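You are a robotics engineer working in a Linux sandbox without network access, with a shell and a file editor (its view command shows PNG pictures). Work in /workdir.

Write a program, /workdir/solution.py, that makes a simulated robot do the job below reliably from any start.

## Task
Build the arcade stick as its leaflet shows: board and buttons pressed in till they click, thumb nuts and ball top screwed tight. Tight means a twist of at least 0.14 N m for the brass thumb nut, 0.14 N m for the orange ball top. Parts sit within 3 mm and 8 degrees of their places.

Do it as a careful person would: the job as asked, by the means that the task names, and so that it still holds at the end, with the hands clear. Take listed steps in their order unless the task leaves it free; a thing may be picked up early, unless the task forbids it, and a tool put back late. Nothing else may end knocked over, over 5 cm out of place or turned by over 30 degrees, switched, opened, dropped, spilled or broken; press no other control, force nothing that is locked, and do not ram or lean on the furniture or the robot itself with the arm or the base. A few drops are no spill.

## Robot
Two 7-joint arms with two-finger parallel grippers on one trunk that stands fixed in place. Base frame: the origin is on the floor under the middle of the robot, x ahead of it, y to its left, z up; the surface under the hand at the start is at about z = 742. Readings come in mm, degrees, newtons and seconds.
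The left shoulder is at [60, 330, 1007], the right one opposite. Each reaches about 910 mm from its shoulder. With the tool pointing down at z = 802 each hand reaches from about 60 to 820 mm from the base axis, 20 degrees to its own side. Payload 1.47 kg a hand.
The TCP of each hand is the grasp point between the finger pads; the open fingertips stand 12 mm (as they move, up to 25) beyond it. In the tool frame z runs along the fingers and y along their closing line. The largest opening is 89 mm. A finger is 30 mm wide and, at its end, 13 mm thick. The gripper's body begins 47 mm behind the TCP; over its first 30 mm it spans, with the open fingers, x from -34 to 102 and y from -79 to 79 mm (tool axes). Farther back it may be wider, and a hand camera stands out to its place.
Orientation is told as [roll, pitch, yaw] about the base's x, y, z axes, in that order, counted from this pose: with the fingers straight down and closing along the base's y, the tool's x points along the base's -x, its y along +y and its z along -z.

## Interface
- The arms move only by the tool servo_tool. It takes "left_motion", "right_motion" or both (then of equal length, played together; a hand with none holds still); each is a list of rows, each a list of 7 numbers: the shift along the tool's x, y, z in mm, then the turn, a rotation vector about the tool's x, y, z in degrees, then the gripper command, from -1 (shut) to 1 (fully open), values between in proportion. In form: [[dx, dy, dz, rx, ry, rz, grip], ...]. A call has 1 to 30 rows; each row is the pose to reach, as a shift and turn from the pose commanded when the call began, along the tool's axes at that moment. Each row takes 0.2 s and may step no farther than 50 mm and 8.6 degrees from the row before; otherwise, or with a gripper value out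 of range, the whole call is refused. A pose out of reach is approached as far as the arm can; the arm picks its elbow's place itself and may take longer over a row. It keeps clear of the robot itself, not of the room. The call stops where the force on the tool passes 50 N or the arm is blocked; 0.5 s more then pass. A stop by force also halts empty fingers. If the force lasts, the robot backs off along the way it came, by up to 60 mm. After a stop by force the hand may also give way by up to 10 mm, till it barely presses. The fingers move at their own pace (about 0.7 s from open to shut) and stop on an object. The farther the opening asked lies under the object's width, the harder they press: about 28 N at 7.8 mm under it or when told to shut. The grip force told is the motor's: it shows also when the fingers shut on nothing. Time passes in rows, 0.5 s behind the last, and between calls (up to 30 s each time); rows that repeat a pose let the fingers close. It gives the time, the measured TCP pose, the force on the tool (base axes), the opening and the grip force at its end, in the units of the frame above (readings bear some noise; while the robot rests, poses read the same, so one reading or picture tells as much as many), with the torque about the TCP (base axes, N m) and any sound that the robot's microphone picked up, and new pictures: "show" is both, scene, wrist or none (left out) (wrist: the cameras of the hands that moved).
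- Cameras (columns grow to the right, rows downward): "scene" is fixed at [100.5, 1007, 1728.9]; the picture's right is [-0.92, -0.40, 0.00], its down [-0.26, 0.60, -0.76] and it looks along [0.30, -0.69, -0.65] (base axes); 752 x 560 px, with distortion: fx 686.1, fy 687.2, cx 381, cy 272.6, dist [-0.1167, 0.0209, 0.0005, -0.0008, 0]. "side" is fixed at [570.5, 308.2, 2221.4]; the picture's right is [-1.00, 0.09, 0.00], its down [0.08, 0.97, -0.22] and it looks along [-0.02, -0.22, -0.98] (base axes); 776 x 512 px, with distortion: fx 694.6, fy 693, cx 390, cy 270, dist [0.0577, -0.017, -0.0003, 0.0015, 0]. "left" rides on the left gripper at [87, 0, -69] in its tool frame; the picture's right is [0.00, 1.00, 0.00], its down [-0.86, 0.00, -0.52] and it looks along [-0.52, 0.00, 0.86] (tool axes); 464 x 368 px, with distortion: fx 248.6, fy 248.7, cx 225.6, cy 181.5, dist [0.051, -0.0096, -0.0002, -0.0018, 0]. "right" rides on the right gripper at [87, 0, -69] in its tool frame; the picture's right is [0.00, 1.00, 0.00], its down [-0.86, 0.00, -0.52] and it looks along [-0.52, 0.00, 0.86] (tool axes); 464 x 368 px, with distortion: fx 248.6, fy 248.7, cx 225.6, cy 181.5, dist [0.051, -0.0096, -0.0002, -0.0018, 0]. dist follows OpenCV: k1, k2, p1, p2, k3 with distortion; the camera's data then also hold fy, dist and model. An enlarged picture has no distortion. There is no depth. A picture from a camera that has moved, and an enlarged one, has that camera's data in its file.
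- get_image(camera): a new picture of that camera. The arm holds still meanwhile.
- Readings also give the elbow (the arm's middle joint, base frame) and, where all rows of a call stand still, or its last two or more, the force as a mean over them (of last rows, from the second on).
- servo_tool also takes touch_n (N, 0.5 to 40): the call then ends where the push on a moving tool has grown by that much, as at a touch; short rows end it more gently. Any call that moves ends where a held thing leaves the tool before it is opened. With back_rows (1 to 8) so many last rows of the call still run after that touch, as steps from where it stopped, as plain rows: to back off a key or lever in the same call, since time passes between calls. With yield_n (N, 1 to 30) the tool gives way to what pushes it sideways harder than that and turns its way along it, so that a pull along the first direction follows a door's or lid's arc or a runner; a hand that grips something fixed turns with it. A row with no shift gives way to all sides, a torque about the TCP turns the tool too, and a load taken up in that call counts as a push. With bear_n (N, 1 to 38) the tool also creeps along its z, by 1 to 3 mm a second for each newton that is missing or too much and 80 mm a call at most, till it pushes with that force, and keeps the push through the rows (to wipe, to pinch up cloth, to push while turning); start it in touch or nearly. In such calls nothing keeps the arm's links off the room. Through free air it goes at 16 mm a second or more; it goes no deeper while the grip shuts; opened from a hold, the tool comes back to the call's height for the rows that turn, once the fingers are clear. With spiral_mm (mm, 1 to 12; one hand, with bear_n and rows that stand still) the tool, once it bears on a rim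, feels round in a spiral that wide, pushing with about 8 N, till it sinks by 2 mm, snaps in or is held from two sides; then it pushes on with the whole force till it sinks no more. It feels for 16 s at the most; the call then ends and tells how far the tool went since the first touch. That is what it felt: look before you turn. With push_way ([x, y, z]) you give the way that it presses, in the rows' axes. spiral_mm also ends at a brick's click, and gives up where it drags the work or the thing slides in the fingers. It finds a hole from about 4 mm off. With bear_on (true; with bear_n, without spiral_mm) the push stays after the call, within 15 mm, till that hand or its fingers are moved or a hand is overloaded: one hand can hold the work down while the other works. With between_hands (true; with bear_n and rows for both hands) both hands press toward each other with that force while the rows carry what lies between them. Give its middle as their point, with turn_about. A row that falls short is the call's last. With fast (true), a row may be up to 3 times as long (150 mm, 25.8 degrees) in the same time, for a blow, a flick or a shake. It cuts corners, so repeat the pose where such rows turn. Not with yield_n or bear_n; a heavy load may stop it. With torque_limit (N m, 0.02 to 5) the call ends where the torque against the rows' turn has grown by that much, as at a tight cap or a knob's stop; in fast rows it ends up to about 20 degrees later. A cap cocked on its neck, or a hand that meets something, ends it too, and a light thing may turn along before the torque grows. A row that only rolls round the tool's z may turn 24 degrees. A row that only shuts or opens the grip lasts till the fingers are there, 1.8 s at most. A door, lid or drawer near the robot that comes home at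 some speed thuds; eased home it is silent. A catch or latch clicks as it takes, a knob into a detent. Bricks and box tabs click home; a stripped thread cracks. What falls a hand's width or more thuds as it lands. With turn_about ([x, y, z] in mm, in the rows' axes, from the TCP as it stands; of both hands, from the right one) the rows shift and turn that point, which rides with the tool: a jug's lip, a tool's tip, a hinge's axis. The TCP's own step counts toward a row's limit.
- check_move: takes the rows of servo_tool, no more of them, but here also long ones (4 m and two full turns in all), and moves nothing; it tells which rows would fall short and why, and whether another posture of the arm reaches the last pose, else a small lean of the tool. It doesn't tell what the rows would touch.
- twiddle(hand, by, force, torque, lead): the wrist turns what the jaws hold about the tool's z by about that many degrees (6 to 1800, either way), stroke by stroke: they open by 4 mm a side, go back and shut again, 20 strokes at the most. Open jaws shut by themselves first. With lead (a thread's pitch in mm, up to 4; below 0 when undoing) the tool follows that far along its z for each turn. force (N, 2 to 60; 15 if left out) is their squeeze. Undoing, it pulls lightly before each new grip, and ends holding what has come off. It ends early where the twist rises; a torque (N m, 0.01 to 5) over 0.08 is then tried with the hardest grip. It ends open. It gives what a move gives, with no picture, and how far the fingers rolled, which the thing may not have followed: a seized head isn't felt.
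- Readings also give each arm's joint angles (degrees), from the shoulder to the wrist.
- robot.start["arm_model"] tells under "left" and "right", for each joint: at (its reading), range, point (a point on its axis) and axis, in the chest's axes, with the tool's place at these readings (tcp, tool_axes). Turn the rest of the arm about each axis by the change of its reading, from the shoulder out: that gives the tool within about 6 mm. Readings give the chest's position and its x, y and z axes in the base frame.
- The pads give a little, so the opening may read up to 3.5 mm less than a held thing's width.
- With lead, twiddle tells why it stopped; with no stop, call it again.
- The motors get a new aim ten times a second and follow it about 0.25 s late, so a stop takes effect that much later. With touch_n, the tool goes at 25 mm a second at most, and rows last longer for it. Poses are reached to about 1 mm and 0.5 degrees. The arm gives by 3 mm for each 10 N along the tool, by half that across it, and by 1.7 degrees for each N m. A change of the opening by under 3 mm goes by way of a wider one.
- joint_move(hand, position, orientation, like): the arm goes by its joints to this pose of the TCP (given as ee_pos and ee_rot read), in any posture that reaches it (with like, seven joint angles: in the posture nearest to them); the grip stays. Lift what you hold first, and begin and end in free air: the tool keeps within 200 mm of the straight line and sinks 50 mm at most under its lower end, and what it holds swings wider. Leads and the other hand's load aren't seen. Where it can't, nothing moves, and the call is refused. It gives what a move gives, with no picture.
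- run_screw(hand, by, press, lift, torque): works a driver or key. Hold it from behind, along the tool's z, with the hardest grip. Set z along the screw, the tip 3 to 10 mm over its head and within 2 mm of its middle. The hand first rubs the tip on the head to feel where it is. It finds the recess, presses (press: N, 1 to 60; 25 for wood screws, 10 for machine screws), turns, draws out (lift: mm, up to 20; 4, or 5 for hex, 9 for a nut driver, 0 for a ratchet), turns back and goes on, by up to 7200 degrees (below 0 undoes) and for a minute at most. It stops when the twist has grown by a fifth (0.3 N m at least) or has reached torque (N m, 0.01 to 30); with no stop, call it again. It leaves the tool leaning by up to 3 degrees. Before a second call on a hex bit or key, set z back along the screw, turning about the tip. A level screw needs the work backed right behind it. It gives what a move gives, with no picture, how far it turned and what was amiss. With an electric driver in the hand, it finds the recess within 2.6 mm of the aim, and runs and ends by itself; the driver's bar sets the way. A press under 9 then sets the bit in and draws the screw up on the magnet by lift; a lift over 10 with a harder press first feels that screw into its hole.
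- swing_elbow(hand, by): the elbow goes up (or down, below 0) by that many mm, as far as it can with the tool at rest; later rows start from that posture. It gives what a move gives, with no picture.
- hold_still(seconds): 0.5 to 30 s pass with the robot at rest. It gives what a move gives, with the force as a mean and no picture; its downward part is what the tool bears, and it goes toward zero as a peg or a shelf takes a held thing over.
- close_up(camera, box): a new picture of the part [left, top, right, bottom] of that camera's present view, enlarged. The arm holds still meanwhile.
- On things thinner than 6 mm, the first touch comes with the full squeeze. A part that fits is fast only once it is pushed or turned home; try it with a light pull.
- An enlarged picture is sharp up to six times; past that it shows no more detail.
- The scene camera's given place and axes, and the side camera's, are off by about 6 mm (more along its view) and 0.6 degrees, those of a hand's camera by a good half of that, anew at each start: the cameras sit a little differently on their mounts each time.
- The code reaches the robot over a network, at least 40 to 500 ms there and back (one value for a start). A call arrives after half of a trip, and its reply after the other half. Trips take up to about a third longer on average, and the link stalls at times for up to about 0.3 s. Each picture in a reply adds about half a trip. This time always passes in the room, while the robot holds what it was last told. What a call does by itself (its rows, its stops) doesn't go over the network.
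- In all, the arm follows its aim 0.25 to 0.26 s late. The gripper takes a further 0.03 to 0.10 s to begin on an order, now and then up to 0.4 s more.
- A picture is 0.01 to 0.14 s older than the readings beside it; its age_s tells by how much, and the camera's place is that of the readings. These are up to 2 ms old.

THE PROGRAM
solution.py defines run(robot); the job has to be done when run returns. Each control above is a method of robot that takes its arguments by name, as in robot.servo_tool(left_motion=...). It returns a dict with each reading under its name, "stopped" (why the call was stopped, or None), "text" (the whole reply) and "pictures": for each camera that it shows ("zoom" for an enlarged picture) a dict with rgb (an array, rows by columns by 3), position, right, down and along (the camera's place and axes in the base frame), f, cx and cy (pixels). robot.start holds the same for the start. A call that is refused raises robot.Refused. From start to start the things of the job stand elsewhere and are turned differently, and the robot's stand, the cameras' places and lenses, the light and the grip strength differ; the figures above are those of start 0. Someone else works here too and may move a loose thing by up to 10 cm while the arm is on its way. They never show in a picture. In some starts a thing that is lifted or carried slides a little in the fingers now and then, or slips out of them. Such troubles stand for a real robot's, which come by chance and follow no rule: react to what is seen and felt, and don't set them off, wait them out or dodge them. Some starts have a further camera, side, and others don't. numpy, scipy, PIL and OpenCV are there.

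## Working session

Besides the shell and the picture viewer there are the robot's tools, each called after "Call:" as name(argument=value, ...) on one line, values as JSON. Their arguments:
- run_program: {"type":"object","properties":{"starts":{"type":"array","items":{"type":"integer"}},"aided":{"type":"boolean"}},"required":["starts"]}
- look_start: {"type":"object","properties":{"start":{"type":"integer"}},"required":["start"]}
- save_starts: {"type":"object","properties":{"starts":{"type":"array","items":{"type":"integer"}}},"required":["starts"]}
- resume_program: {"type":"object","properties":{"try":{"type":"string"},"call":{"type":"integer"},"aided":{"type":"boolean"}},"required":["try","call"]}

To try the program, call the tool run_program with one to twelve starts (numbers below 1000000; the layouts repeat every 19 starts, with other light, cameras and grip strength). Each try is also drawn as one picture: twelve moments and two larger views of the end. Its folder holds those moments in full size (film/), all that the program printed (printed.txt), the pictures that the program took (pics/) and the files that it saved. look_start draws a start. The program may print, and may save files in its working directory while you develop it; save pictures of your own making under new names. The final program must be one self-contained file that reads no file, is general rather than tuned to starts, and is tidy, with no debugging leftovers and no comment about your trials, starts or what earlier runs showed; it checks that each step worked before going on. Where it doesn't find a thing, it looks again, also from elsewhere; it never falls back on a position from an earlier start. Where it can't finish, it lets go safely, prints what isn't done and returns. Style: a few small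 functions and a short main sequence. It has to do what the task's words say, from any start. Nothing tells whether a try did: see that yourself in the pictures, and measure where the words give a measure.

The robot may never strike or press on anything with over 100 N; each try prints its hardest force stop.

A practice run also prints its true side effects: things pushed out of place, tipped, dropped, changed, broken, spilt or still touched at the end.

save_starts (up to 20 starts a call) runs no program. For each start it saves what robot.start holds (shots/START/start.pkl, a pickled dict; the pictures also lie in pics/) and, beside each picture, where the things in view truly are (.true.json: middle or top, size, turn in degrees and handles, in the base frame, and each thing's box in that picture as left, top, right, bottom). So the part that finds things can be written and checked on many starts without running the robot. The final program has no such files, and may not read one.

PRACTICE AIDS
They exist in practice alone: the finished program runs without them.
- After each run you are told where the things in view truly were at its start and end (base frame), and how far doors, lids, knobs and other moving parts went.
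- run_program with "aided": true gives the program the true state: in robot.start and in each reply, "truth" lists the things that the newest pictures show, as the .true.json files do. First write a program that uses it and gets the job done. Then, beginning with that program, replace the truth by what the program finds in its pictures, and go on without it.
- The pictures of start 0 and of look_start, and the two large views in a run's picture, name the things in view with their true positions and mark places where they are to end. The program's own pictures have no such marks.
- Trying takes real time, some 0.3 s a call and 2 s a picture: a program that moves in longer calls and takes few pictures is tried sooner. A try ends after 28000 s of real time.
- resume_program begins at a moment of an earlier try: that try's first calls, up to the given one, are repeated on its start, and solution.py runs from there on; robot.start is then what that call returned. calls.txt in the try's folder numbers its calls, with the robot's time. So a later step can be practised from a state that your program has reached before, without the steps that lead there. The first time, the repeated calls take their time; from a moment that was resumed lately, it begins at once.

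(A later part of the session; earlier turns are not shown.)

```bash
cd /workdir && cat src/f_job.py
```

```text
# ---------------------------------------------------------------- grasps

@dataclass(eq=False)
class Grasp:
    part: Part
    tool: np.ndarray
    width: float
    held: np.ndarray               # the part's pose in the tool's frame

    def tool_for(self, pose):
        return pose @ inv(self.held)

    @property
    def pitch(self):
        """The tool's pitch at which the part is upright."""
        return np.degrees(np.arctan2(self.held[0, 2], -self.held[2, 2]))


def above_table(tool, width, points=()):
    """How far the fingertips, or the lowest of the points, are above the table."""
    corners = carry(tool, [(x, 0, fingertip(width)) for x in (-15, 15)])
    return np.vstack([corners, *points])[:, 2].min() - TABLE


def panel_grasps(pose, pitch=45, depth=8):
    """The fingers are too wide for the holes, but with the tool pitched a corner of each goes into one."""
    for a, b in combinations(np.array(HOLES["red"] + HOLES["yellow"]), 2):
        width = norm(b - a) - 2 * np.sqrt(15 ** 2 - depth ** 2)
        for flip in (-90, 90):
            tool = tool_pose(0 * UP, np.degrees(np.arctan2(*(b - a)[::-1])) + flip, pitch)
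            tool = centred(tool, (-15, 0, fingertip(width)), np.r_[(a + b) / 2, 3 - depth])
            yield Grasp(PANEL, pose @ tool, width, inv(tool))


def grasps(part, pose):
    """The ways to take the part: from above or with a lean, and always square to its axis."""
    turns = np.arange(0, 360, part.period or 15)
    if not part.period and 10 < tilt_of(pose) < 170:
        turns = np.degrees(np.arctan2(pose[2, 1], pose[2, 0])) + np.array([0, 180])
    for turn, (across, width), pitch in product(turns, part.grips, (-20, -10, 0, 10, 20, 30)):
        jaws = pose @ upright(0 * UP, turn + across)
        if abs(jaws[2, 1]) < 0.4:
            tool = tool_pose(0 * UP, heading_of(jaws), pitch)
            tool = centred(tool, (fingertip(width) - part.bite) * UP, carry(pose, part.band * UP))
            tool = raised(tool, max(0, -above_table(tool, width) + 0.8 * (part.bite > 4)))
            yield Grasp(part, tool, width, inv(tool) @ pose @ upright(0 * UP, turn))


def is_seated(part, pose, seat):
    """Whether the part is in its place, or needs only to be pressed or screwed home."""
    offset = inv(seat) @ pose
    turned = part.period and abs(wrap(yaw_of(offset), part.period)) > 4
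    slack = part.depths[1] + 1 if part.crown or part.lead else 2.5
    return norm(offset[:2, 3]) < (8 if part is PANEL else 2.8) and offset[2, 3] < slack and tilt_of(offset) < 8 and not turned


# ---------------------------------------------------------------- the job

class Job:
    def __init__(self, robot):
        self.rig = Rig(robot)
        self.arms = [Arm(self.rig, "left"), Arm(self.rig, "right")]
        self.arm = self.bench = self.case = self.grasp = None
        self.surveys, self.matches, self.missed, self.done = 0, [], [], []
        self.last_seen, self.visited = None, []         # the present part's pose, and the poses tried for it

    @property
    def covered(self):
        return any(part is PANEL for part, _ in self.done)

    def on_case(self, point):
        return CASE_ROOM.contains(carry(inv(self.case), point))

    def use(self, arm):
        for other in self.arms:
            if other is not arm:
                other.park()
        self.arm = arm
        return arm

    def go_to_best(self, options):
        """Of the options (cost, arm, poses to visit, label), starts on the best that can be done; gives its label."""
        now = {arm: arm.pose for arm in self.arms}

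        def rating(option):
            cost, arm, poses, _ = option
            effort = norm((poses[0] - now[arm])[:3, 3]) + abs(arm.winding(poses[0]) - arm.winding(now[arm]))
            repeats = sum(other is arm and norm((poses[0] - pose)[:3] * (1, 1, 1, 0.03)) < 0.6 for other, pose in self.visited)
            return cost + effort / 25 + 40 * repeats + arm.strain(poses[0]) + arm.strain(poses[-1])

        rated = sorted(((rating(option), option) for option in options), key=lambda pair: pair[0])
        for total, (cost, arm, poses, label) in rated[:40]:
            if total < np.inf and self.use(arm).can_visit(*poses):
                self.visited.append((arm, poses[0]))
                arm.travel(poses[0], **{"touch_n": 12} if cost > 200 else {})
                return label
        raise Setback("no hand can get there")

    # Finding things

    def scan(self):
        """Views of the whole bench, each time from other places."""
        views, aside = [], (0, 60, -40)[self.surveys % 3]
        stops = [(390, 450), (390, 250), (390, 50), (560, 50), (560, 250), (560, 450)]
        for arm in self.arms:
            self.use(arm).set_opening(0)
            for winding, route in [(38, stops), (200, stops[::-1])]:
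                for x, y in route:
                    tcp = np.array([x, arm.side * (y + aside), TABLE + 245])
                    arm.move(*arm.route(arm.pose, arm.wound(tcp, winding)))
                    views.append(arm.look())
        self.surveys += 1
        return views

    def survey(self):
        """Maps the bench, and notes where the case is and where the parts that are left may be."""
        views = self.scan()
        if self.bench is None:
            panel = Scan(views).search(PANEL, resting(PANEL, [STAND], [0]), 1)[0][0]
            for arm in self.arms[::-1]:
                panel = self.use(arm).calibrate(panel)
        scan = Scan(views)
        self.bench, self.matches = Bench(scan.heights()), []
        if self.case is None:
            part, level = (PANEL, RIM) if self.covered else (CASE, 0)
            self.locate_case(raised(scan.search(part, resting(part, [level], [0]), 1)[0][0], -level))
        for part, count in Counter(part for part, _ in STEPS[len(self.done):]).items():
            lid = (LID,) * self.covered
            poses = resting(part, part.levels + lid, [0]) + resting(part, (0, *lid), (40, 90, 180) * part.tumbles)
            matches = [self.weigh(part, *match) for match in scan.search(part, poses, 9 if part is NUT else 5)]
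            self.matches += matches
            for match in sorted(matches, key=lambda match: -match.score)[:count]:
                self.bench.stamp(part, match.pose)
        self.bench.stamp(CASE, self.case)
        self.bench.stamp(LEVER, self.case @ frame(STEPS[0][1]))

    def weigh(self, part, pose, score):
        """A match counts for less among other things, and for nothing where its like is already built in."""
        match = Match(part, pose, score)
        if not self.on_case(match.middle):
            match.score *= 0.6 + 0.4 * self.bench.bareness(match.middle, part.radius + 12)
        if any(other is part and match.is_near(carry(self.case, place)) for other, place in self.done):
            match.score = 0
        return match

    def rating(self, match):
        """Low where the part was missed before or another one matches better; high near where it was last seen."""
        doubts = [other for other in self.matches if other.score > match.score]
        doubts += [other for other in self.missed if other.part is match.part]
        hint = self.last_seen is not None and match.is_near(self.last_seen[:3, 3], 120)
        return match.score * 0.6 ** sum(match.is_near(other.middle) for other in doubts) * (1.4 if hint else 1)

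    def find(self, part):
        """Looks closely at the likeliest places of the part till it is there; gives its pose."""
        likely = sorted((match for match in self.matches if match.part is part), key=self.rating, reverse=True)[:3]
        for match in [match for match in likely if self.rating(match) > 0.65 * self.rating(likely[0])]:
            self.matches.remove(match)
            with suppress(NotThere):
                return self.inspect(part, match.pose)
        raise Setback(f"no {part.name} is in sight")

    def inspect(self, part, guess):
        """Looks closely from two sides; gives the part's pose near the guess."""
        middle, views = carry(guess, part.middle), []
        for _ in range(2):
            options = []
            for arm in self.arms:
                tools = [arm.facing(middle, 225 + 0.7 * part.radius, *turn) for turn in product(ANY_TURN, (0, -20, 20))]
                tools = [tool for tool in tools if all((tool @ arm.mount)[:3, 2] @ view.camera[:3, 2] < 0.89 for view in views)]
                options += [(crowding + 180 - tilt_of(tool), arm, [tool], None)
                            for tool, crowding in zip(tools, self.bench.crowding(tools, 89, middle))]
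                arm.set_opening(89)
            self.go_to_best(options)
            views.append(self.arm.look_at(part, guess))
        on_lid = self.covered and part is not PANEL and self.on_case(middle)
        pose, quality = identify(views, part, guess, (TABLE + LID) * on_lid)
        if quality < part.match:
            self.missed.append(Match(part, guess, 0))
            raise NotThere(f"the {part.name} isn't where it was expected")
        return pose

    def locate_case(self, guess):
        part, level = (PANEL, RIM) if self.covered else (CASE, 0)
        self.case = None
        self.case = raised(self.inspect(part, raised(guess, level)), -level)

    def follow_lid(self):
        """Sees where the covered case is now, from where the hand stands."""
        lid, quality = track(self.arm.look(), PANEL, raised(self.case, RIM))
        self.case = raised(lid, -RIM) if quality > PANEL.match else None
        if self.case is None:
            raise Setback("the case has moved")

    # Taking and carrying

    def take(self, part, pose, goals):
        """Picks the part up; tells whether the grasp lets it go straight to one of the goals."""
        self.bench.clear(part, pose)
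        ways, gap = (list(panel_grasps(pose)), 8) if part is PANEL else (list(grasps(part, pose)), 14)
        costs = self.bench.crowding([way.tool for way in ways], [way.width + gap for way in ways], carry(pose, part.middle))
        options = []
        for (grasp, cost), arm in product(zip(ways, costs), self.arms):
            path = [raised(grasp.tool, 45), grasp.tool]
            if part is PANEL or abs(grasp.pitch) < 5:
                ends = sorted((grasp.tool_for(self.case @ goal) for goal in goals), key=arm.strain)
                options += [(cost, arm, [*path, end], (grasp, True)) for end in ends[:2]]
            if part is not PANEL:
                detour = 60 + 1.5 * max(0, abs(grasp.pitch - 20) - 40) + 180 - tilt_of(grasp.tool)
                options.append((cost + detour, arm, path, (grasp, False)))
        grasp, direct = self.go_to_best(options)
        self.arm.work_fingers(grasp.width + gap)
        seen, quality = track(self.arm.look_at(part, pose), part, pose)
        if quality < 0.8 * part.match:
            raise Setback(f"the {part.name} has moved")
        self.close_on(grasp, (seen - pose)[:3, 3])
        return direct

    def close_on(self, grasp, shift):
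        arm, part, tool = self.arm, grasp.part, nudged(grasp.tool, shift)
        arm.settle(raised(tool, part.bite + min(12, part.height - part.band) + 4), 1.0)
        if arm.lower(tool, 4) > part.bite:
            raise Setback(f"something is in the way of the fingers at the {part.name}")
        if self.rig.reply["stopped"]:
            arm.move(raised(arm.pose, max(0, fingertip(grasp.width) - fingertip(arm.opening))))
        arm.work_fingers(0)
        self.grasp, grasp.held = grasp, inv(arm.pose) @ tool @ grasp.held
        arm.move(raised(arm.pose, 30), step=10)
        self.check_grasp()

    def check_grasp(self):
        """Makes sure that the part is still in the fingers, and sees how it sits there."""
        arm, part, guess = self.arm, self.grasp.part, self.arm.pose @ self.grasp.held
        if arm.opening < 3:
            raise Setback(f"the {part.name} has slipped out")
        view = arm.look_at(part, guess)
        level, free = track(view, part, guess), best_fit([view], part, [guess], 0)
        slid = abs(free[0] - level[0])[2, 3] > 1.6 or norm(turn_of(free[0] @ inv(level[0]))) > 2
        pose, quality = free if slid and free[1] > level[1] or part is PANEL else level
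        if quality < 0.7 * part.match:
            raise Setback(f"the {part.name} isn't held as it should be")
        self.grasp.held = inv(arm.pose) @ pose

    def set_down(self):
        """Stands the held part, as upright as can be, on a free spot that both hands reach; gives its pose."""
        arm, grasp, part = self.arm, self.grasp, self.grasp.part
        room = CELL * cv2.distanceTransform(np.uint8(self.bench.heights == 0), cv2.DIST_L2, 5)[::10, ::10].ravel()
        spots = GRID[::10, ::10].reshape(-1, 3)
        costs = 2 * (part.radius + 35 - room).clip(0) + norm(spots - (500, 0, TABLE), axis=1) / 8
        options = []
        for k in costs.argsort()[:12]:
            tools = [tool_pose(spots[k], yaw, np.clip(grasp.pitch, -20, 60)) for yaw in ANY_TURN]
            tools = [centred(tool, carry(grasp.held, part.middle), spots[k]) for tool in tools]
            height = above_table(tools[0], arm.opening, part.shape.hull(tools[0] @ grasp.held))
            tools = [raised(tool, 0.5 - height) for tool in tools]
            options += [(costs[k] + crowding, arm, [raised(tool, 15), tool], tool)
                        for tool, crowding in zip(tools, self.bench.crowding(tools, arm.opening + 10, spots[k]))]
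        arm.lower(self.go_to_best(options), 4)
        pose = arm.pose @ grasp.held
        if tilt_of(pose) < 30:
            pose = upright((*carry(pose, part.middle)[:2], TABLE), yaw_of(pose))
        return self.release(pose)

    def release(self, pose):
        self.arm.let_go()
        self.grasp, self.last_seen = None, pose
        return pose

    # Putting together

    def insert(self, goals):
        """Brings the held part to one of the goals, which are poses in the case's frame, and lets it go there."""
        arm, grasp, part = self.arm, self.grasp, self.grasp.part
        entry, caught, free = part.depths
        tools = [grasp.tool_for(self.case @ goal) for goal in goals]
        goal = self.go_to_best([(0, arm, [raised(tool, entry + 15), tool], goal) for tool, goal in zip(tools, goals)])
        self.rig.clicked = False
        for tries_left in (2, 1, 0):
            if self.covered:
                self.follow_lid()
            self.check_grasp()
            tool = grasp.tool_for(self.case @ goal)
            if part is not PANEL and tilt_of(tool) < 165:
                raise Setback(f"the {part.name} has turned in the fingers")
            arm.settle(raised(tool, entry + 2), 0.4)
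            if arm.feel_in(raised(tool, free), caught - free) or self.rig.clicked or not tries_left:
                break
            arm.move(raised(arm.pose, 15), step=5)
        self.release(self.case @ goal)
        if self.covered:
            self.follow_lid()
        elif part is not PANEL:
            self.locate_case(self.case)
        return raised(self.case @ goal, 1.5 * bool(part.crown) + 4 * bool(part.lead))

    def press(self, part, seat):
        """Presses the part home with shut fingers till it clicks."""
        tcp = carry(seat, (part.crown + fingertip(0)) * UP)
        tools = [tool_pose(tcp, yaw_of(seat) + turn) for turn in ((0, 180) if part is BOARD else ANY_TURN)]
        for force in (10, 25):
            if not self.rig.clicked:
                for arm in self.arms:
                    arm.set_opening(0)
                tool = self.go_to_best([(0, arm, [raised(tool, 35), tool], tool) for arm, tool in product(self.arms, tools)])
                self.arm.settle(raised(tool, min(part.depths[1], 10) + 3), 1.0)
                self.arm.lower(raised(tool, -8), force)
        if not self.rig.clicked and self.inspect(part, seat)[2, 3] > seat[2, 3] + 0.7:
            raise Setback(f"the {part.name} didn't click")

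    def screw(self, part, pose, seat):
        """Turns the part down its thread till it is seated and tight."""
        tight, width = False, part.grips[0][1]
        for _ in range(4):
            tcp = carry(pose, (part.band - part.bite + 1 + fingertip(width)) * UP)
            tools = [(arm, arm.wound(tcp, 170)) for arm in self.arms]
            tool = self.go_to_best([(0, arm, [raised(tool, 35), tool], tool) for arm, tool in tools])
            arm = self.arm
            arm.set_opening(width + 12)
            arm.settle(raised(tool, part.height), 0.6)
            arm.lower(tool, 5)
            arm.work_fingers(0)
            if tight:
                arm.twiddle(-240, force=40, lead=-part.lead)
                arm.work_fingers(0)
            arm.bear(3)
            tight = arm.tighten(part.lead)
            arm.let_go()
            pose = self.inspect(part, raised(pose, seat[2, 3] - pose[2, 3]))
            if tight and pose[2, 3] < seat[2, 3] + 1.8:
                return
        raise Setback(f"the {part.name} doesn't come tight")

    def mount(self, part, place):
        """Brings a part to its place, if need be by way of the bench, and makes it fast there."""
        for arm in self.arms:
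            if arm.is_twisted:
                arm.park()
        pose = self.find(part)
        for _ in range(6):
            self.last_seen, seat = pose, self.case @ frame(place)
            if is_seated(part, pose, seat):
                return self.fasten(part, pose, seat)
            # The wrist can't give the panel half a turn in one grasp, so then it is first laid crosswise on the case.
            crosswise = part is PANEL and abs(yaw_of(inv(seat) @ pose)) > 130
            goals = CROSSWISE if crosswise else [upright(place, turn) for turn in part.turns]
            pose = self.inspect(part, self.insert(goals) if self.take(part, pose, goals) else self.set_down())
        raise Setback(f"the {part.name} doesn't go into its place")

    def fasten(self, part, pose, seat):
        if part.crown:
            self.press(part, seat)
        if part.lead:
            self.screw(part, pose, seat)
        if part is PANEL:
            self.case = raised(pose, -RIM)

    # Recovering

    def empty_hand(self):
        if self.grasp and self.arm.opening > 3:
            self.set_down()
        elif self.grasp:
            self.grasp, self.last_seen = None, self.arm.pose

    def build_in(self, part, place):
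        """Does one step of the leaflet; after each setback it looks over the bench and tries again."""
        self.rig.clicked, self.last_seen, self.visited = False, None, []
        for tries_left in range(7, -1, -1):
            try:
                self.empty_hand()
                if not self.surveys or tries_left < 7:
                    self.survey()
                self.mount(part, place)
                return self.done.append((part, place))
            except Setback as setback:
                if not tries_left:
                    raise
                print(f"Looking again: {setback}.")

    def withdraw(self):
        for step in (self.empty_hand, *[arm.park for arm in self.arms]):
            with suppress(Setback):
                step()


def run(robot):
    job = Job(robot)
    try:
        for part, place in STEPS:
            job.build_in(part, place)
        print("The arcade stick is built.")
    except Setback as setback:
        print(f"Stopped, since {setback}. Not done: {', '.join(part.name for part, _ in STEPS[len(job.done):])}.")
    job.withdraw()
```

```bash
cd /workdir && cat hooks.py var2.py sm.py offl.py ctx.sh; cat mock.py
```

```text
# ======== development hooks
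import time, pickle, traceback, sys
np.set_printoptions(suppress=True,linewidth=200,precision=1)
LOG=open('log.txt','w'); T0=time.time(); NK=[0]; RIG=[None]; LIMIT=[6000]; JOB=[None]
class TimeUp(BaseException): pass
def log(*a): print(*a,file=LOG,flush=True)
def P(pose): return f'{pose[:3,3].round(2).tolist()} yaw {yaw_of(pose):.1f} tilt {tilt_of(pose):.1f}'
def extra(r): return ' | '.join(l for l in r['text'].split('\n') if not re.match(r'(left|right)_|chest|t:|(left|right) joints|stops so far',l))
def draw(v,E=None,s=1.0):
    im=v.rgb.copy()
    if E is not None and len(E):
      for u,w in v.project(E[:,:3]):
        if abs(u)<3000 and abs(w)<3000: cv2.circle(im,(int(u*16),int(w*16)),12,(255,0,255),-1,cv2.LINE_AA,4)
    return im[...,::-1]
def pack(v): return dict(rgb=cv2.imencode('.png',v.rgb)[1],f=v.f,centre=v.centre,tool=v.tool,opening=v.opening,arm=v.arm.name,mount=v.arm.mount,gains=v.arm.gains)
def keep(tag,views,part,guess,pose,q,**more):
    NK[0]+=1; name=f'k{NK[0]:03d}_{tag}_{part.name.split()[0]}'
    cv2.imwrite(name+'.jpg',np.hstack([draw(v,placed(pose,v.outline(part.shape,pose))) for v in views]))
    pickle.dump(dict(views=[pack(v) for v in views],part=part.name,guess=guess,pose=pose,q=q,**more),open(name+'.pkl','wb'))
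    c=JOB[0].case if JOB[0] else None
    rel=f' in case {(inv(c)@pose)[:3,3].round(1).tolist()}' if c is not None and JOB[0].on_case(pose[:3,3]+5*UP) else ''
    log(f'  {name} q {q:.2f} {P(pose)} moved {(pose-guess)[:3,3].round(2).tolist()}{rel}')
def _wrap():
    global identify,track,best_fit
    ask0,id0,track0,bf0,init0=Rig.ask,identify,track,best_fit,Setback.__init__
    def ask(self,control,**a):
        if time.time()-T0>LIMIT[0]: raise TimeUp()
        RIG[0]=self; r=ask0(self,control,**a)
        if control=='close_up': return r
        if control=='check_move':
            if 'every row' not in r['text']: log('    check',list(a)[0][:5],r['text'][:230].replace('\n',' '))
            return r
        h=a.get('hand') or list(a)[0].split('_')[0]; who='<'.join(f.name for f in traceback.extract_stack()[-2:-8:-1] if f.name not in('call','play','move','ask','best','<genexpr>'))
        log(f"    t{r['t']:.0f} [{time.time()-T0:.0f}] {h[0]} {who[:34]} {r[h+'_ee_pos']} {r[h+'_ee_rot']} F{r[h+'_force']} o{r[h+'_opening']} j{np.round(r[h+'_joint angles']).astype(int).tolist()} {extra(r)}")
        return r
    Rig.ask=ask
    def identify(views,part,guess,floor):
        pose,q=id0(views,part,guess,floor); keep('id',views,part,guess,pose,q,floor=floor); return pose,q
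    def track(view,part,guess,*a):
        pose,q=track0(view,part,guess,*a); keep(sys._getframe(1).f_code.co_name,[view],part,guess,pose,q); return pose,q
    def best_fit(views,part,guesses,floor):
        pose,q=bf0(views,part,guesses,floor)
        if sys._getframe(1).f_code.co_name!='identify': log(f'      free q {q:.2f} {P(pose)} moved {(pose-guesses[0])[:3,3].round(2).tolist()}')
        return pose,q
    def init(self,*a): log('SETBACK',*a); init0(self,*a)
    Setback.__init__=init
    scan0,survey0,mount0,cal0,best0=Job.scan,Job.survey,Job.mount,Arm.calibrate,Job.go_to_best
    def scan(self):
        JOB[0]=self; views=scan0(self); NK[0]+=1; self.sname=f'k{NK[0]:03d}_survey'; pickle.dump(dict(views=[pack(v) for v in views]),open(self.sname+'0.pkl','wb')); return views
    def survey(self):
        try: survey0(self)
        finally:
            if self.bench is not None:
                pickle.dump(dict(mounts={a.name:a.mount for a in self.arms},case=self.case,done=len(self.done)),open(self.sname+'1.pkl','wb'))
                cv2.imwrite(self.sname+'.png',cv2.applyColorMap(np.uint8(np.sqrt(self.bench.heights.clip(0,300)/300)*255),cv2.COLORMAP_TURBO)[::-1,::-1])
                for part in dict.fromkeys(m.part for m in self.matches): log(' found',part.name,[(m.pose[:3,3].round().astype(int).tolist(),round(tilt_of(m.pose)),round(float(m.score),2)) for m in self.matches if m.part is part])
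    def mount(self,part,place):
        log(f'STEP {len(self.done)} {part.name} {place} t{self.rig.reply["t"]:.0f} [{time.time()-T0:.0f}] cpu {time.process_time():.0f}'); mount0(self,part,place); log('DONE',part.name,'case',P(self.case))
    def calibrate(self,panel):
        m=self.mount; log('calibrate',self.name,P(panel)); look0=self.look; V=[]
        self.look=lambda *a:(V.append(look0(*a)),V[-1])[1]
        p=panel
        try: p=cal0(self,panel)
        finally:
            del self.look
            if V: keep('cal',V,PANEL,panel,p,0,mount0=m)
        log('calibrated',P(p),'mount',(inv(m)@self.mount)[:3,3],turn_of(inv(m)@self.mount)); return p
    def best(self,options):
        o=sorted(options,key=lambda o:o[0]); log('   options',sys._getframe(1).f_code.co_name,[(round(min(9999,float(x[0]))),x[1].name[0],round(heading_of(x[2][0])),round(180-tilt_of(x[2][0])),*([x[3][1]] if isinstance(x[3],tuple) else [])) for x in o[:4]]); return best0(self,options)
    Job.scan,Job.survey,Job.mount,Arm.calibrate,Job.go_to_best=scan,survey,mount,calibrate,best
_wrap()
_run=run
def run(robot):
    s=min(range(19),key=lambda k:norm(np.subtract(LAYOUTS[k],robot.start['left_ee_pos']))); log('layout',s)
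    variant(s,robot)
    try: _run(robot)
    except TimeUp: log('TIME UP'); print('time up at step',len(JOB[0].done))
    except Exception: log(traceback.format_exc()); print(traceback.format_exc()[-400:])
    log(f'END t{RIG[0].reply["t"]:.0f} [{time.time()-T0:.0f}] cpu {time.process_time():.0f}')
def variant(s,robot): pass
def variant(s,robot):
    LIMIT[0]=5400
    screw0,build0,survey0=Job.screw,Job.build_in,Job.survey
    def screw(self,part,pose,seat):
        if s in (0,3,6,7,8,14) or len(self.done)==3 or part is BALL: screw0(self,part,pose,seat)
    Job.screw=screw
    n=[0]; first=[True]
    def survey(self):
        n[0]+=1
        if n[0]>2+first[0]: raise KeyError('enough')
        survey0(self)
        if first[0]:
            first[0]=False; n[0]=0
            if s in (3,6,16,12,13,5,18):
                W=BUTTONS['white']
                for m in sorted((m for m in self.matches if m.part is W),key=lambda m:-m.score)[:3]:
                    with suppress(Setback): self.inspect(W,m.pose)
                self.missed=[]
    Job.survey=survey
    def build_in(self,part,place):
        n[0]=0
        try: build0(self,part,place)
        except Exception as e:
            log(traceback.format_exc()); print('skipped',len(self.done),part.name,repr(e)[:80])
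            if part is PANEL or self.case is None: raise Setback('given up')
            self.done.append((part,place))
    Job.build_in=build_in
import re,glob,sys
for f in sorted(glob.glob('runs/%s_start*/log.txt'%sys.argv[1]),key=lambda f:int(f.split('start')[1].split('/')[0])):
    out=[];cur=None
    for l in open(f):
        if l.startswith('STEP'): w=l.split(); out.append(' '+w[1]+w[2][0]+':'); continue
        if not out: out.append('pre:')
        if l.startswith('SETBACK'): out.append('!')
        elif l.startswith('DONE'): pass
        elif l.startswith('    t'):
            who=l.split()[3]
            if 'heard' in l:
                h=re.search(r'heard: ([^|\n]*)',l)[1].strip(); out.append({'snap':'*' if 'press' in who else '+'}.get(h,'<'+h+'>'))
            if who.startswith('bear<feel'): out.append('S')
            elif who.startswith('insert<'): out.append('R')
            elif who.startswith('lower<set_down'): out.append('D')
            elif who.startswith('joint') or (who.startswith('park') and 'joint' in l): out.append('J')
            elif who.startswith('twiddle'): out.append('('+re.search(r'rolled: ([-\d]+)',l)[1]+('T' if 'rose to the torque' in l else 's' if 'slip' in l else '?' if 'stopped:' in l else '')+')')
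            elif 'stopped' in l and not who.startswith(('lower<feel','lower<press')): out.append('['+who.split('<')[0]+'<'+(who.split('<')+[''])[1][:5]+']')
    print(f.split('/')[1][9:],''.join(out))
import os,glob,types,pickle,time,json,sys
for f in sorted(glob.glob('/workdir/src/*.py')): exec(compile(open(f).read(),f,'exec'))
np.set_printoptions(suppress=True,linewidth=180,precision=2)
PARTS={p.name:p for p,_ in STEPS}; PARTS['case']=CASE
def P(pose): return f'{pose[:3,3].round(1).tolist()} yaw {yaw_of(pose):.1f} tilt {tilt_of(pose):.1f}'
def unpack(d,mounts=None):
    v=View.__new__(View); v.rgb=cv2.imdecode(d['rgb'],1); v.f,v.centre,v.tool,v.opening=d['f'],d['centre'],d['tool'],d['opening']
    v.arm=types.SimpleNamespace(name=d['arm'],mount=mounts[d['arm']] if mounts else d['mount'],gains=np.float32(d["gains"]/min(d["gains"]))); return v
def load(f):
    K=pickle.load(open(f,'rb')); K['views']=[unpack(d) for d in K['views']]; K['part']=PARTS[K['part']]; return K
def survey(f):
    K=pickle.load(open(f.replace('0.pkl','1.pkl'),'rb')); K['views']=[unpack(d,K['mounts']) for d in pickle.load(open(f,'rb'))['views']]; return K
def draw(v,E=None):
    im=v.rgb.copy()
    if E is not None:
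      for u,w in v.project(E[:,:3]):
        if abs(u)<3000 and abs(w)<3000: cv2.circle(im,(int(u*16),int(w*16)),12,(255,0,255),-1,cv2.LINE_AA,4)
    return im[...,::-1]
def show(views,part,pose,floor=0): return np.hstack([draw(v,placed(pose,v.outline(part.shape,pose,floor))) for v in views])
def truth(start):
    seen={}
    for f in glob.glob(f'/workdir/shots/{start%19}/pics/*.true.json'):
        for t in json.load(open(f))['things']: seen[(t['name'],tuple(t['centre']))]=t
    out={}
    for k,t in sorted(seen.items()): out.setdefault(t['name'],[]).append(upright([*t['centre'][:2],t['foot_top_z'][0]],t['yaw']))
    return out
NAMES={'thumb nut':'brass thumb nut','red button':'red arcade button','yellow button':'yellow arcade button','green button':'green arcade button','sleeve':'orange shaft sleeve','dust washer':'black dust washer','board':'green encoder board','lever unit':'lever unit','top panel':'top panel','case':'arcade stick case'}
#!/bin/bash
# ctx.sh RUN START PATTERN BEFORE AFTER [WIDTH]
grep -v "scan<\|^ found\|options\|park<" runs/$1_start$2/log.txt | sed -E 's/ j\[[^]]*\]//; s/ \[[0-9]+\] / /; s/; the commanded pose.*//; s/the force on the tool changed by as much as was asked/TOUCH/' | grep -B$4 -A$5 -m${7:-1} -E "$3" | cut -c1-${6:-190}
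import sys,os,glob,pickle,types,copy,json
s=int(sys.argv[1]); os.makedirs('/tmp/m',exist_ok=True); os.chdir('/tmp/m')
for f in glob.glob('/tmp/m/*'): os.remove(f)
src=open('/workdir/solution.py').read()
a=src.index('# ======== development hooks')
exec(compile(src[:a],'solution.py','exec'))
tr0,id0,bf0_=track,identify,best_fit
FULL=len(sys.argv)>2
def track(view,part,guess,*a):
    if FULL: tr0(view,part,guess,*a)
    return guess,0.9
def best_fit(views,part,guesses,floor):
    if FULL: bf0_(views,part,guesses,floor)
    return guesses[0],0.9
def identify(views,part,guess,floor):
    if FULL: id0(views,part,guess,floor)
    return guess,0.9
f0=sorted(glob.glob(f'/workdir/runs/*_start{s}/k*_survey0.pkl'))[0]
S=pickle.load(open(f0,'rb')); M=pickle.load(open(f0.replace('0.pkl','1.pkl'),'rb'))['mounts']
scan0=Job.scan
def scan(self):
    scan0(self); V=[]
    for d in S['views']:
        arm=self.arms[d['arm']=='right']; arm.mount=M[d['arm']]
        v=View.__new__(View); v.rgb=cv2.imdecode(d['rgb'],1); v.f,v.centre,v.tool,v.opening,v.arm=d['f'],d['centre'],d['tool'],d['opening'],arm; V.append(v)
    return V
Job.scan=scan
cal0=Arm.calibrate
def cal(self,p):
    m=self.mount
    try: cal0(self,p)
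    except Setback: pass
    self.mount=m; return p
Arm.calibrate=cal
exec(compile('\n'*src[:a].count('\n')+src[a:],'solution.py','exec'))
class Robot:
    class Refused(Exception): pass
    def __init__(self):
        self.start=pickle.load(open(f'/workdir/shots/{s}/start.pkl','rb')); self.r={k:v for k,v in self.start.items() if k!='pictures'}; self.r['stopped']=None
    def pose(self,h): return tool_pose(self.r[h+'_ee_pos'],*self.r[h+'_ee_rot'][::-1])
    def set(self,h,p):
        self.r=dict(self.r); self.r[h+'_ee_pos']=p[:3,3].round(1).tolist(); self.r[h+'_ee_rot']=Rotation.from_matrix((p@frame(turn=(0,180,0)))[:3,:3]).as_euler('xyz',degrees=True).round(1).tolist()
        arm=[a for a in ARMS if a.name==h][0]; self.r[h+'_joint angles']=[0]*6+[arm.winding(p)-180]
    def servo_tool(self,**k):
        h=list(k)[0].split('_')[0]; rows=np.array(k[h+'_motion']); assert 1<=len(rows)<=30
        json.dumps(k)
        P_=[np.eye(4)]+[frame(r[:3],r[3:6]) for r in rows]
        for a,b in zip(P_,P_[1:]): assert norm((a-b)[:3,3])<=50 and norm(turn_of(inv(a)@b))<=8.6
        self.set(h,self.pose(h)@P_[-1]); self.r[h+'_opening']=max(20,(rows[-1][6]+1)*44.4); self.r['t']+=0.2*len(rows)+0.8; self.r['text']='heard: snap' if k.get('touch_n')==10 else ''
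        return self.r
    def check_move(self,**k):
        json.dumps(k); assert len(list(k.values())[0])<=30; return dict(text='every row is in reach')
    def twiddle(self,**k):
        json.dumps(k); self.r=dict(self.r,text='rose to the torque'); return self.r
    def joint_move(self,**k):
        json.dumps(k); self.set(k['hand'],tool_pose(k['position'],k['orientation'][2])); return self.r
    def close_up(self,camera,box):
        assert 0<=box[0]<box[2]<=464 and 0<=box[1]<box[3]<=368,box
        z=464/(box[2]-box[0]); return dict(text='',pictures={'zoom':dict(rgb=np.random.randint(0,255,(374,464,3),np.uint8),f=248.6*z,cx=(225.6-box[0])*z,cy=(181.5-box[1])*z)})
ARMS=[]; i0=Arm.__init__
def init(self,*a): i0(self,*a); ARMS.append(self)
Arm.__init__=init
run(Robot())
```

```bash
cd /workdir && sed -i "s/elif l.startswith('    t'):/elif re.match(r'    t\\\\d+ ',l):/" sm.py && python3 sm.py 018; nproc; free -g; ls runs | tail -30 | tr '\n' ' '
```

```text
0 pre: 0l: 1b:+ 2t: 3t:(1080)(1080)(21T)(2T) 4t:S(1090)(1070)(22T)(2T) 5t:DS(1060)(1080)(48T)(2T) 6t:(1060)(1110)(2T)(2T) 7r:* 8r:D* 9y:* 10y:* 11g:* 12g:* 13b:* 14b:[lower<close]! 14b:[lower<close]! 14b:!! 15w:S* 16w:* 17s: 18d: 19b:(1040)(352T)(2T)
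3 pre:! 0l:S 1b:+ 2t: 3t:! 3t:(1080)(1080)(37T)(2T) 4t:D(1090)(1060)(42T)(180)(1T)(180)(2T)(151T) 5t:(1060)(1080)(31T)(1T) 6t:(1070)(1080)(32T)(2T) 7r:* 8r:* 9y:* 10y:* 11g:* 12g:* 13b:* 14b:* 15w:* 16w:* 17s:SR!D 17s: 18d:S 19b:D(1080)(312T)(2T)
4 pre: 0l: 1b:+ 2t: 3t:(1040)(1100)(42T)(2T) 4t: 5t:D 6t:D 7r:D* 8r:D* 9y:* 10y:* 11g:* 12g:* 13b:* 14b:S* 15w:* 16w:* 17s: 18d:! 18d:! 19b:(1070)(364T)(2T)
5 pre:! 0l: 1b:+ 2t:JJJ 3t:D(1080)(1070)(47T)(1T) 4t:D 5t:S 6t:S 7r:* 8r:D* 9y:* 10y:* 11g:* 12g:D* 13b:* 14b:* 15w:* 16w:! 16w:!!!! 16w:!!!! 17s:S 18d:S 19b:!D 19b:(1110)(312T)(2T)
6 pre:! 0l: 1b:!+ 2t: 3t:[close_on<take]! 3t:(1080)(1080)(21T)(2T) 4t:![travel<go_to]! 4t:(1040)(1090)(58T)(61T) 5t:DS(1110)(900)(159T)(2T) 6t:!D 6t:S(1110)(1080)(1T)(1T) 7r:* 8r:D* 9y:* 10y:* 11g:* 12g:* 13b:* 14b:* 15w:* 16w:!D 16w:* 17s: 18d: 19b:(1080)(312T)(2T)
7 pre: 0l:S 1b:+ 2t: 3t:<thud>[travel<go_to]! 3t:(1070)(1080)(264T)(1T) 4t:(1040)(1080)(54T)(60T) 5t:(1060)(1080)(97T)(180)(164T)(32T) 6t:(1070)(1080)(31T)(2T) 7r:* 8r:* 9y:* 10y:* 11g:* 12g:* 13b:* 14b:! 14b:!! 14b:!!! 15w:* 16w:! 16w:!! 16w:!!!! 17s: 18d: 19b:(1080)(312T)(2T)
8 pre: 0l: 1b:+ 2t: 3t:(1060)(1080)(59T)(2T) 4t:(1080)(1080)(22T)(2T) 5t:[lower<close]D(1060)(1080)(47T)(2T) 6t:DS(1110)(1032T)(2T) 7r:* 8r:* 9y:* 10y:* 11g:* 12g:* 13b:* 14b:S[lower<close]! 14b:!! 14b:!! 15w:* 16w:* 17s: 18d: 19b:[travel<go_to]! 19b:D(1070)(364T)(2T)
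12 pre:! 0l:S 1b:+S 2t: 3t:![scan<scan] 3t:(1070)(1080)(11T)(2T) 4t: 5t: 6t: 7r:* 8r:* 9y:* 10y:* 11g:* 12g:* 13b:* 14b:* 15w:* 16w:* 17s: 18d:S 19b:(1110)(302T)(2T)
13 pre:! 0l: 1b:+ 2t:[close_on<take]! 2t: 3t:(1080)(1080)(11T)(1T) 4t: 5t: 6t:D 7r:* 8r:* 9y:* 10y:* 11g:* 12g:!!!! 12g:* 13b:* 14b:* 15w:* 16w:! 16w:* 17s: 18d: 19b:(1040)(351T)(2T)
14 pre: 0l: 1b:* 2t:[close_on<take]! 2t:[close_on<take]! 2t: 3t:(1080)(1070)(21T)(2T) 4t:DS(1070)(1080)(31T)(2T) 5t:(1110)(1080)(2T)(2T) 6t:S(1060)(1080)(31T)(2T) 7r:* 8r:* 9y:* 10y:* 11g:* 12g:* 13b:* 14b:* 15w:* 16w:! 16w:!!!! 16w:!!!! 17s:SS 18d:
16 pre:! 0l:S 1b:+ 2t: 3t:(1080)(1080)(21T)(2T) 4t: 5t: 6t:![park<use] 6t:S 7r:* 8r:* 9y:* 10y:* 11g:* 12g:* 13b:* 14b:* 15w:* 16w:* 17s: 18d: 19b:(1080)(312T)(2T)
18 pre:! 0l: 1b:+ 2t: 3t:! 3t:(1050)(1110)(21T)(2T) 4t: 5t: 6t: 7r:* 8r:* 9y:* 10y:* 11g:* 12g:* 13b:* 14b:* 15w:* 16w:* 17s:D 18d:S 19b:(1080)(344T)(2T)
2
               total        used        free      shared  buff/cache   available
Mem:               3           0           3           0           0           3
Swap:              0           0           0
016_start18 016_start2 016_start3 016_start5 016_start7 016_start8 017_start0 017_start1 017_start10 017_start11 017_start12 017_start13 017_start15 017_start17 017_start2 017_start4 017_start5 017_start9 018_start0 018_start12 018_start13 018_start14 018_start16 018_start18 018_start3 018_start4 018_start5 018_start6 018_start7 018_start8 
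```

```bash
cd /workdir && cat st.py pg.py; python3 pg.py 2>&1 | tail -45; ls runs/018_start0 | head -60 | tr '\n' ' '; du -sh runs
```

```text
import re,glob,sys,numpy as np,collections
D=collections.defaultdict(list)
for f in sorted(glob.glob('runs/%s_start*/log.txt'%sys.argv[1])):
    L=open(f).read().split('\n')
    for i,l in enumerate(L):
        m=re.search(r'(k\d+)_check_grasp_(\w+) q ([\d.]+) .*tilt ([\d.]+) moved (\[.*?\])',l)
        if not m: continue
        n=re.search(r'free q ([\d.]+) .*tilt ([\d.]+) moved (\[.*?\])',L[i+1])
        a,b=np.array(eval(m[5])),np.array(eval(n[3])); name=m[2] if m[2] not in('red','yellow','green','blue') else 'button'
        D[name].append([float(m[3]),float(n[1]),np.hypot(*a[:2]),b[2],float(n[2])])
        if np.hypot(*a[:2])>1.6 or abs(b[2])>1.6 or float(n[2])>2.5: print(f.split('/')[1],m[1],m[2],'level',m[3],a,m[4],'free',n[1],b,n[2])
np.set_printoptions(precision=2,suppress=True)
for k,v in D.items(): v=np.array(v); print(k,len(v),'q',np.percentile(v[:,0],[0,10,50]),np.percentile(v[:,1],[0,10,50]),'xy',np.percentile(v[:,2],[50,90]),'z',np.percentile(v[:,3],[10,50,90]),'tilt',np.percentile(v[:,4],[50,90]))
import re,glob,sys,numpy as np
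H={'r0':(-10,5),'r1':(-10,-33),'y0':(26,19),'y1':(26,-19)}
for f in sorted(glob.glob('runs/0%s_start*/log.txt'%sys.argv[1])):
    L=open(f).read().split('\n')
    for i,l in enumerate(L):
        m=re.search(r'take_top q [\d.]+ (\[.*?\]) yaw ([-\d.]+)',l)
        if not m: continue
        c=np.array(eval(m[1])); yaw=float(m[2]); rows=[]
        for k in L[i+1:i+12]:
            mm=re.search(r'\] (.) (\S+) (\[.*?\]) (\[.*?\]) F(\[.*?\]) o([\d.]+)',k)
            if mm: rows.append((mm[2].split('<')[0],np.array(eval(mm[3])),eval(mm[4]),eval(mm[5]),float(mm[6]),mm[1]))
        j=[n for n,r in enumerate(rows) if r[0]=='work_fingers']
        if not j: continue
        lo,cl,up=rows[j[0]-1:j[0]+2]
        a=np.radians(yaw); d=lo[1]-c; u=np.array([d[0]*np.cos(a)+d[1]*np.sin(a),-d[0]*np.sin(a)+d[1]*np.cos(a)])
        pair=min(((p,q) for p in H for q in H if p<q),key=lambda pq:np.linalg.norm((np.add(H[pq[0]],H[pq[1]]))/2-u)+abs(np.linalg.norm(np.subtract(H[pq[0]],H[pq[1]]))-17.4-lo[4])*3)
        print(f.split('/')[1],lo[5],pair,'rel',round((lo[2][2]-yaw+180)%360-180),'z',round(lo[1][2]-c[2],1),round(cl[1][2]-c[2],1),'Fz',cl[3][2],'open',lo[4],cl[4],up[4],'panel z',c[2])
Traceback (most recent call last):
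  File "/workdir/pg.py", line 3, in <module>
    for f in sorted(glob.glob('runs/0%s_start*/log.txt'%sys.argv[1])):
                                                        ~~~~~~~~^^^
IndexError: list index out of range
calls.txt film.png k001_survey.png k001_survey1.pkl k002_cal_top.jpg k002_cal_top.pkl k003_cal_top.jpg k004_id_case.jpg k004_id_case.pkl k005_id_lever.jpg k005_id_lever.pkl k006_take_lever.jpg k006_take_lever.pkl k007_check_grasp_lever.jpg k007_check_grasp_lever.pkl k008_check_grasp_lever.jpg k008_check_grasp_lever.pkl k009_id_case.jpg k009_id_case.pkl k010_id_lever.jpg k010_id_lever.pkl k011_id_board.jpg k011_id_board.pkl k012_take_board.jpg k012_take_board.pkl k013_check_grasp_board.jpg k013_check_grasp_board.pkl k014_check_grasp_board.jpg k014_check_grasp_board.pkl k015_id_case.jpg k015_id_case.pkl k016_id_board.jpg k016_id_board.pkl k017_id_top.jpg k017_id_top.pkl k018_take_top.jpg k018_take_top.pkl k019_check_grasp_top.jpg k019_check_grasp_top.pkl k020_check_grasp_top.jpg k020_check_grasp_top.pkl k021_id_top.jpg k021_id_top.pkl k022_id_thumb.jpg k022_id_thumb.pkl k023_take_thumb.jpg k023_take_thumb.pkl k024_check_grasp_thumb.jpg k024_check_grasp_thumb.pkl k025_follow_lid_top.jpg k025_follow_lid_top.pkl k026_check_grasp_thumb.jpg k026_check_grasp_thumb.pkl k027_follow_lid_top.jpg k027_follow_lid_top.pkl k028_id_thumb.jpg k028_id_thumb.pkl k029_id_thumb.jpg k029_id_thumb.pkl k030_id_thumb.jpg 1.6G	runs
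```

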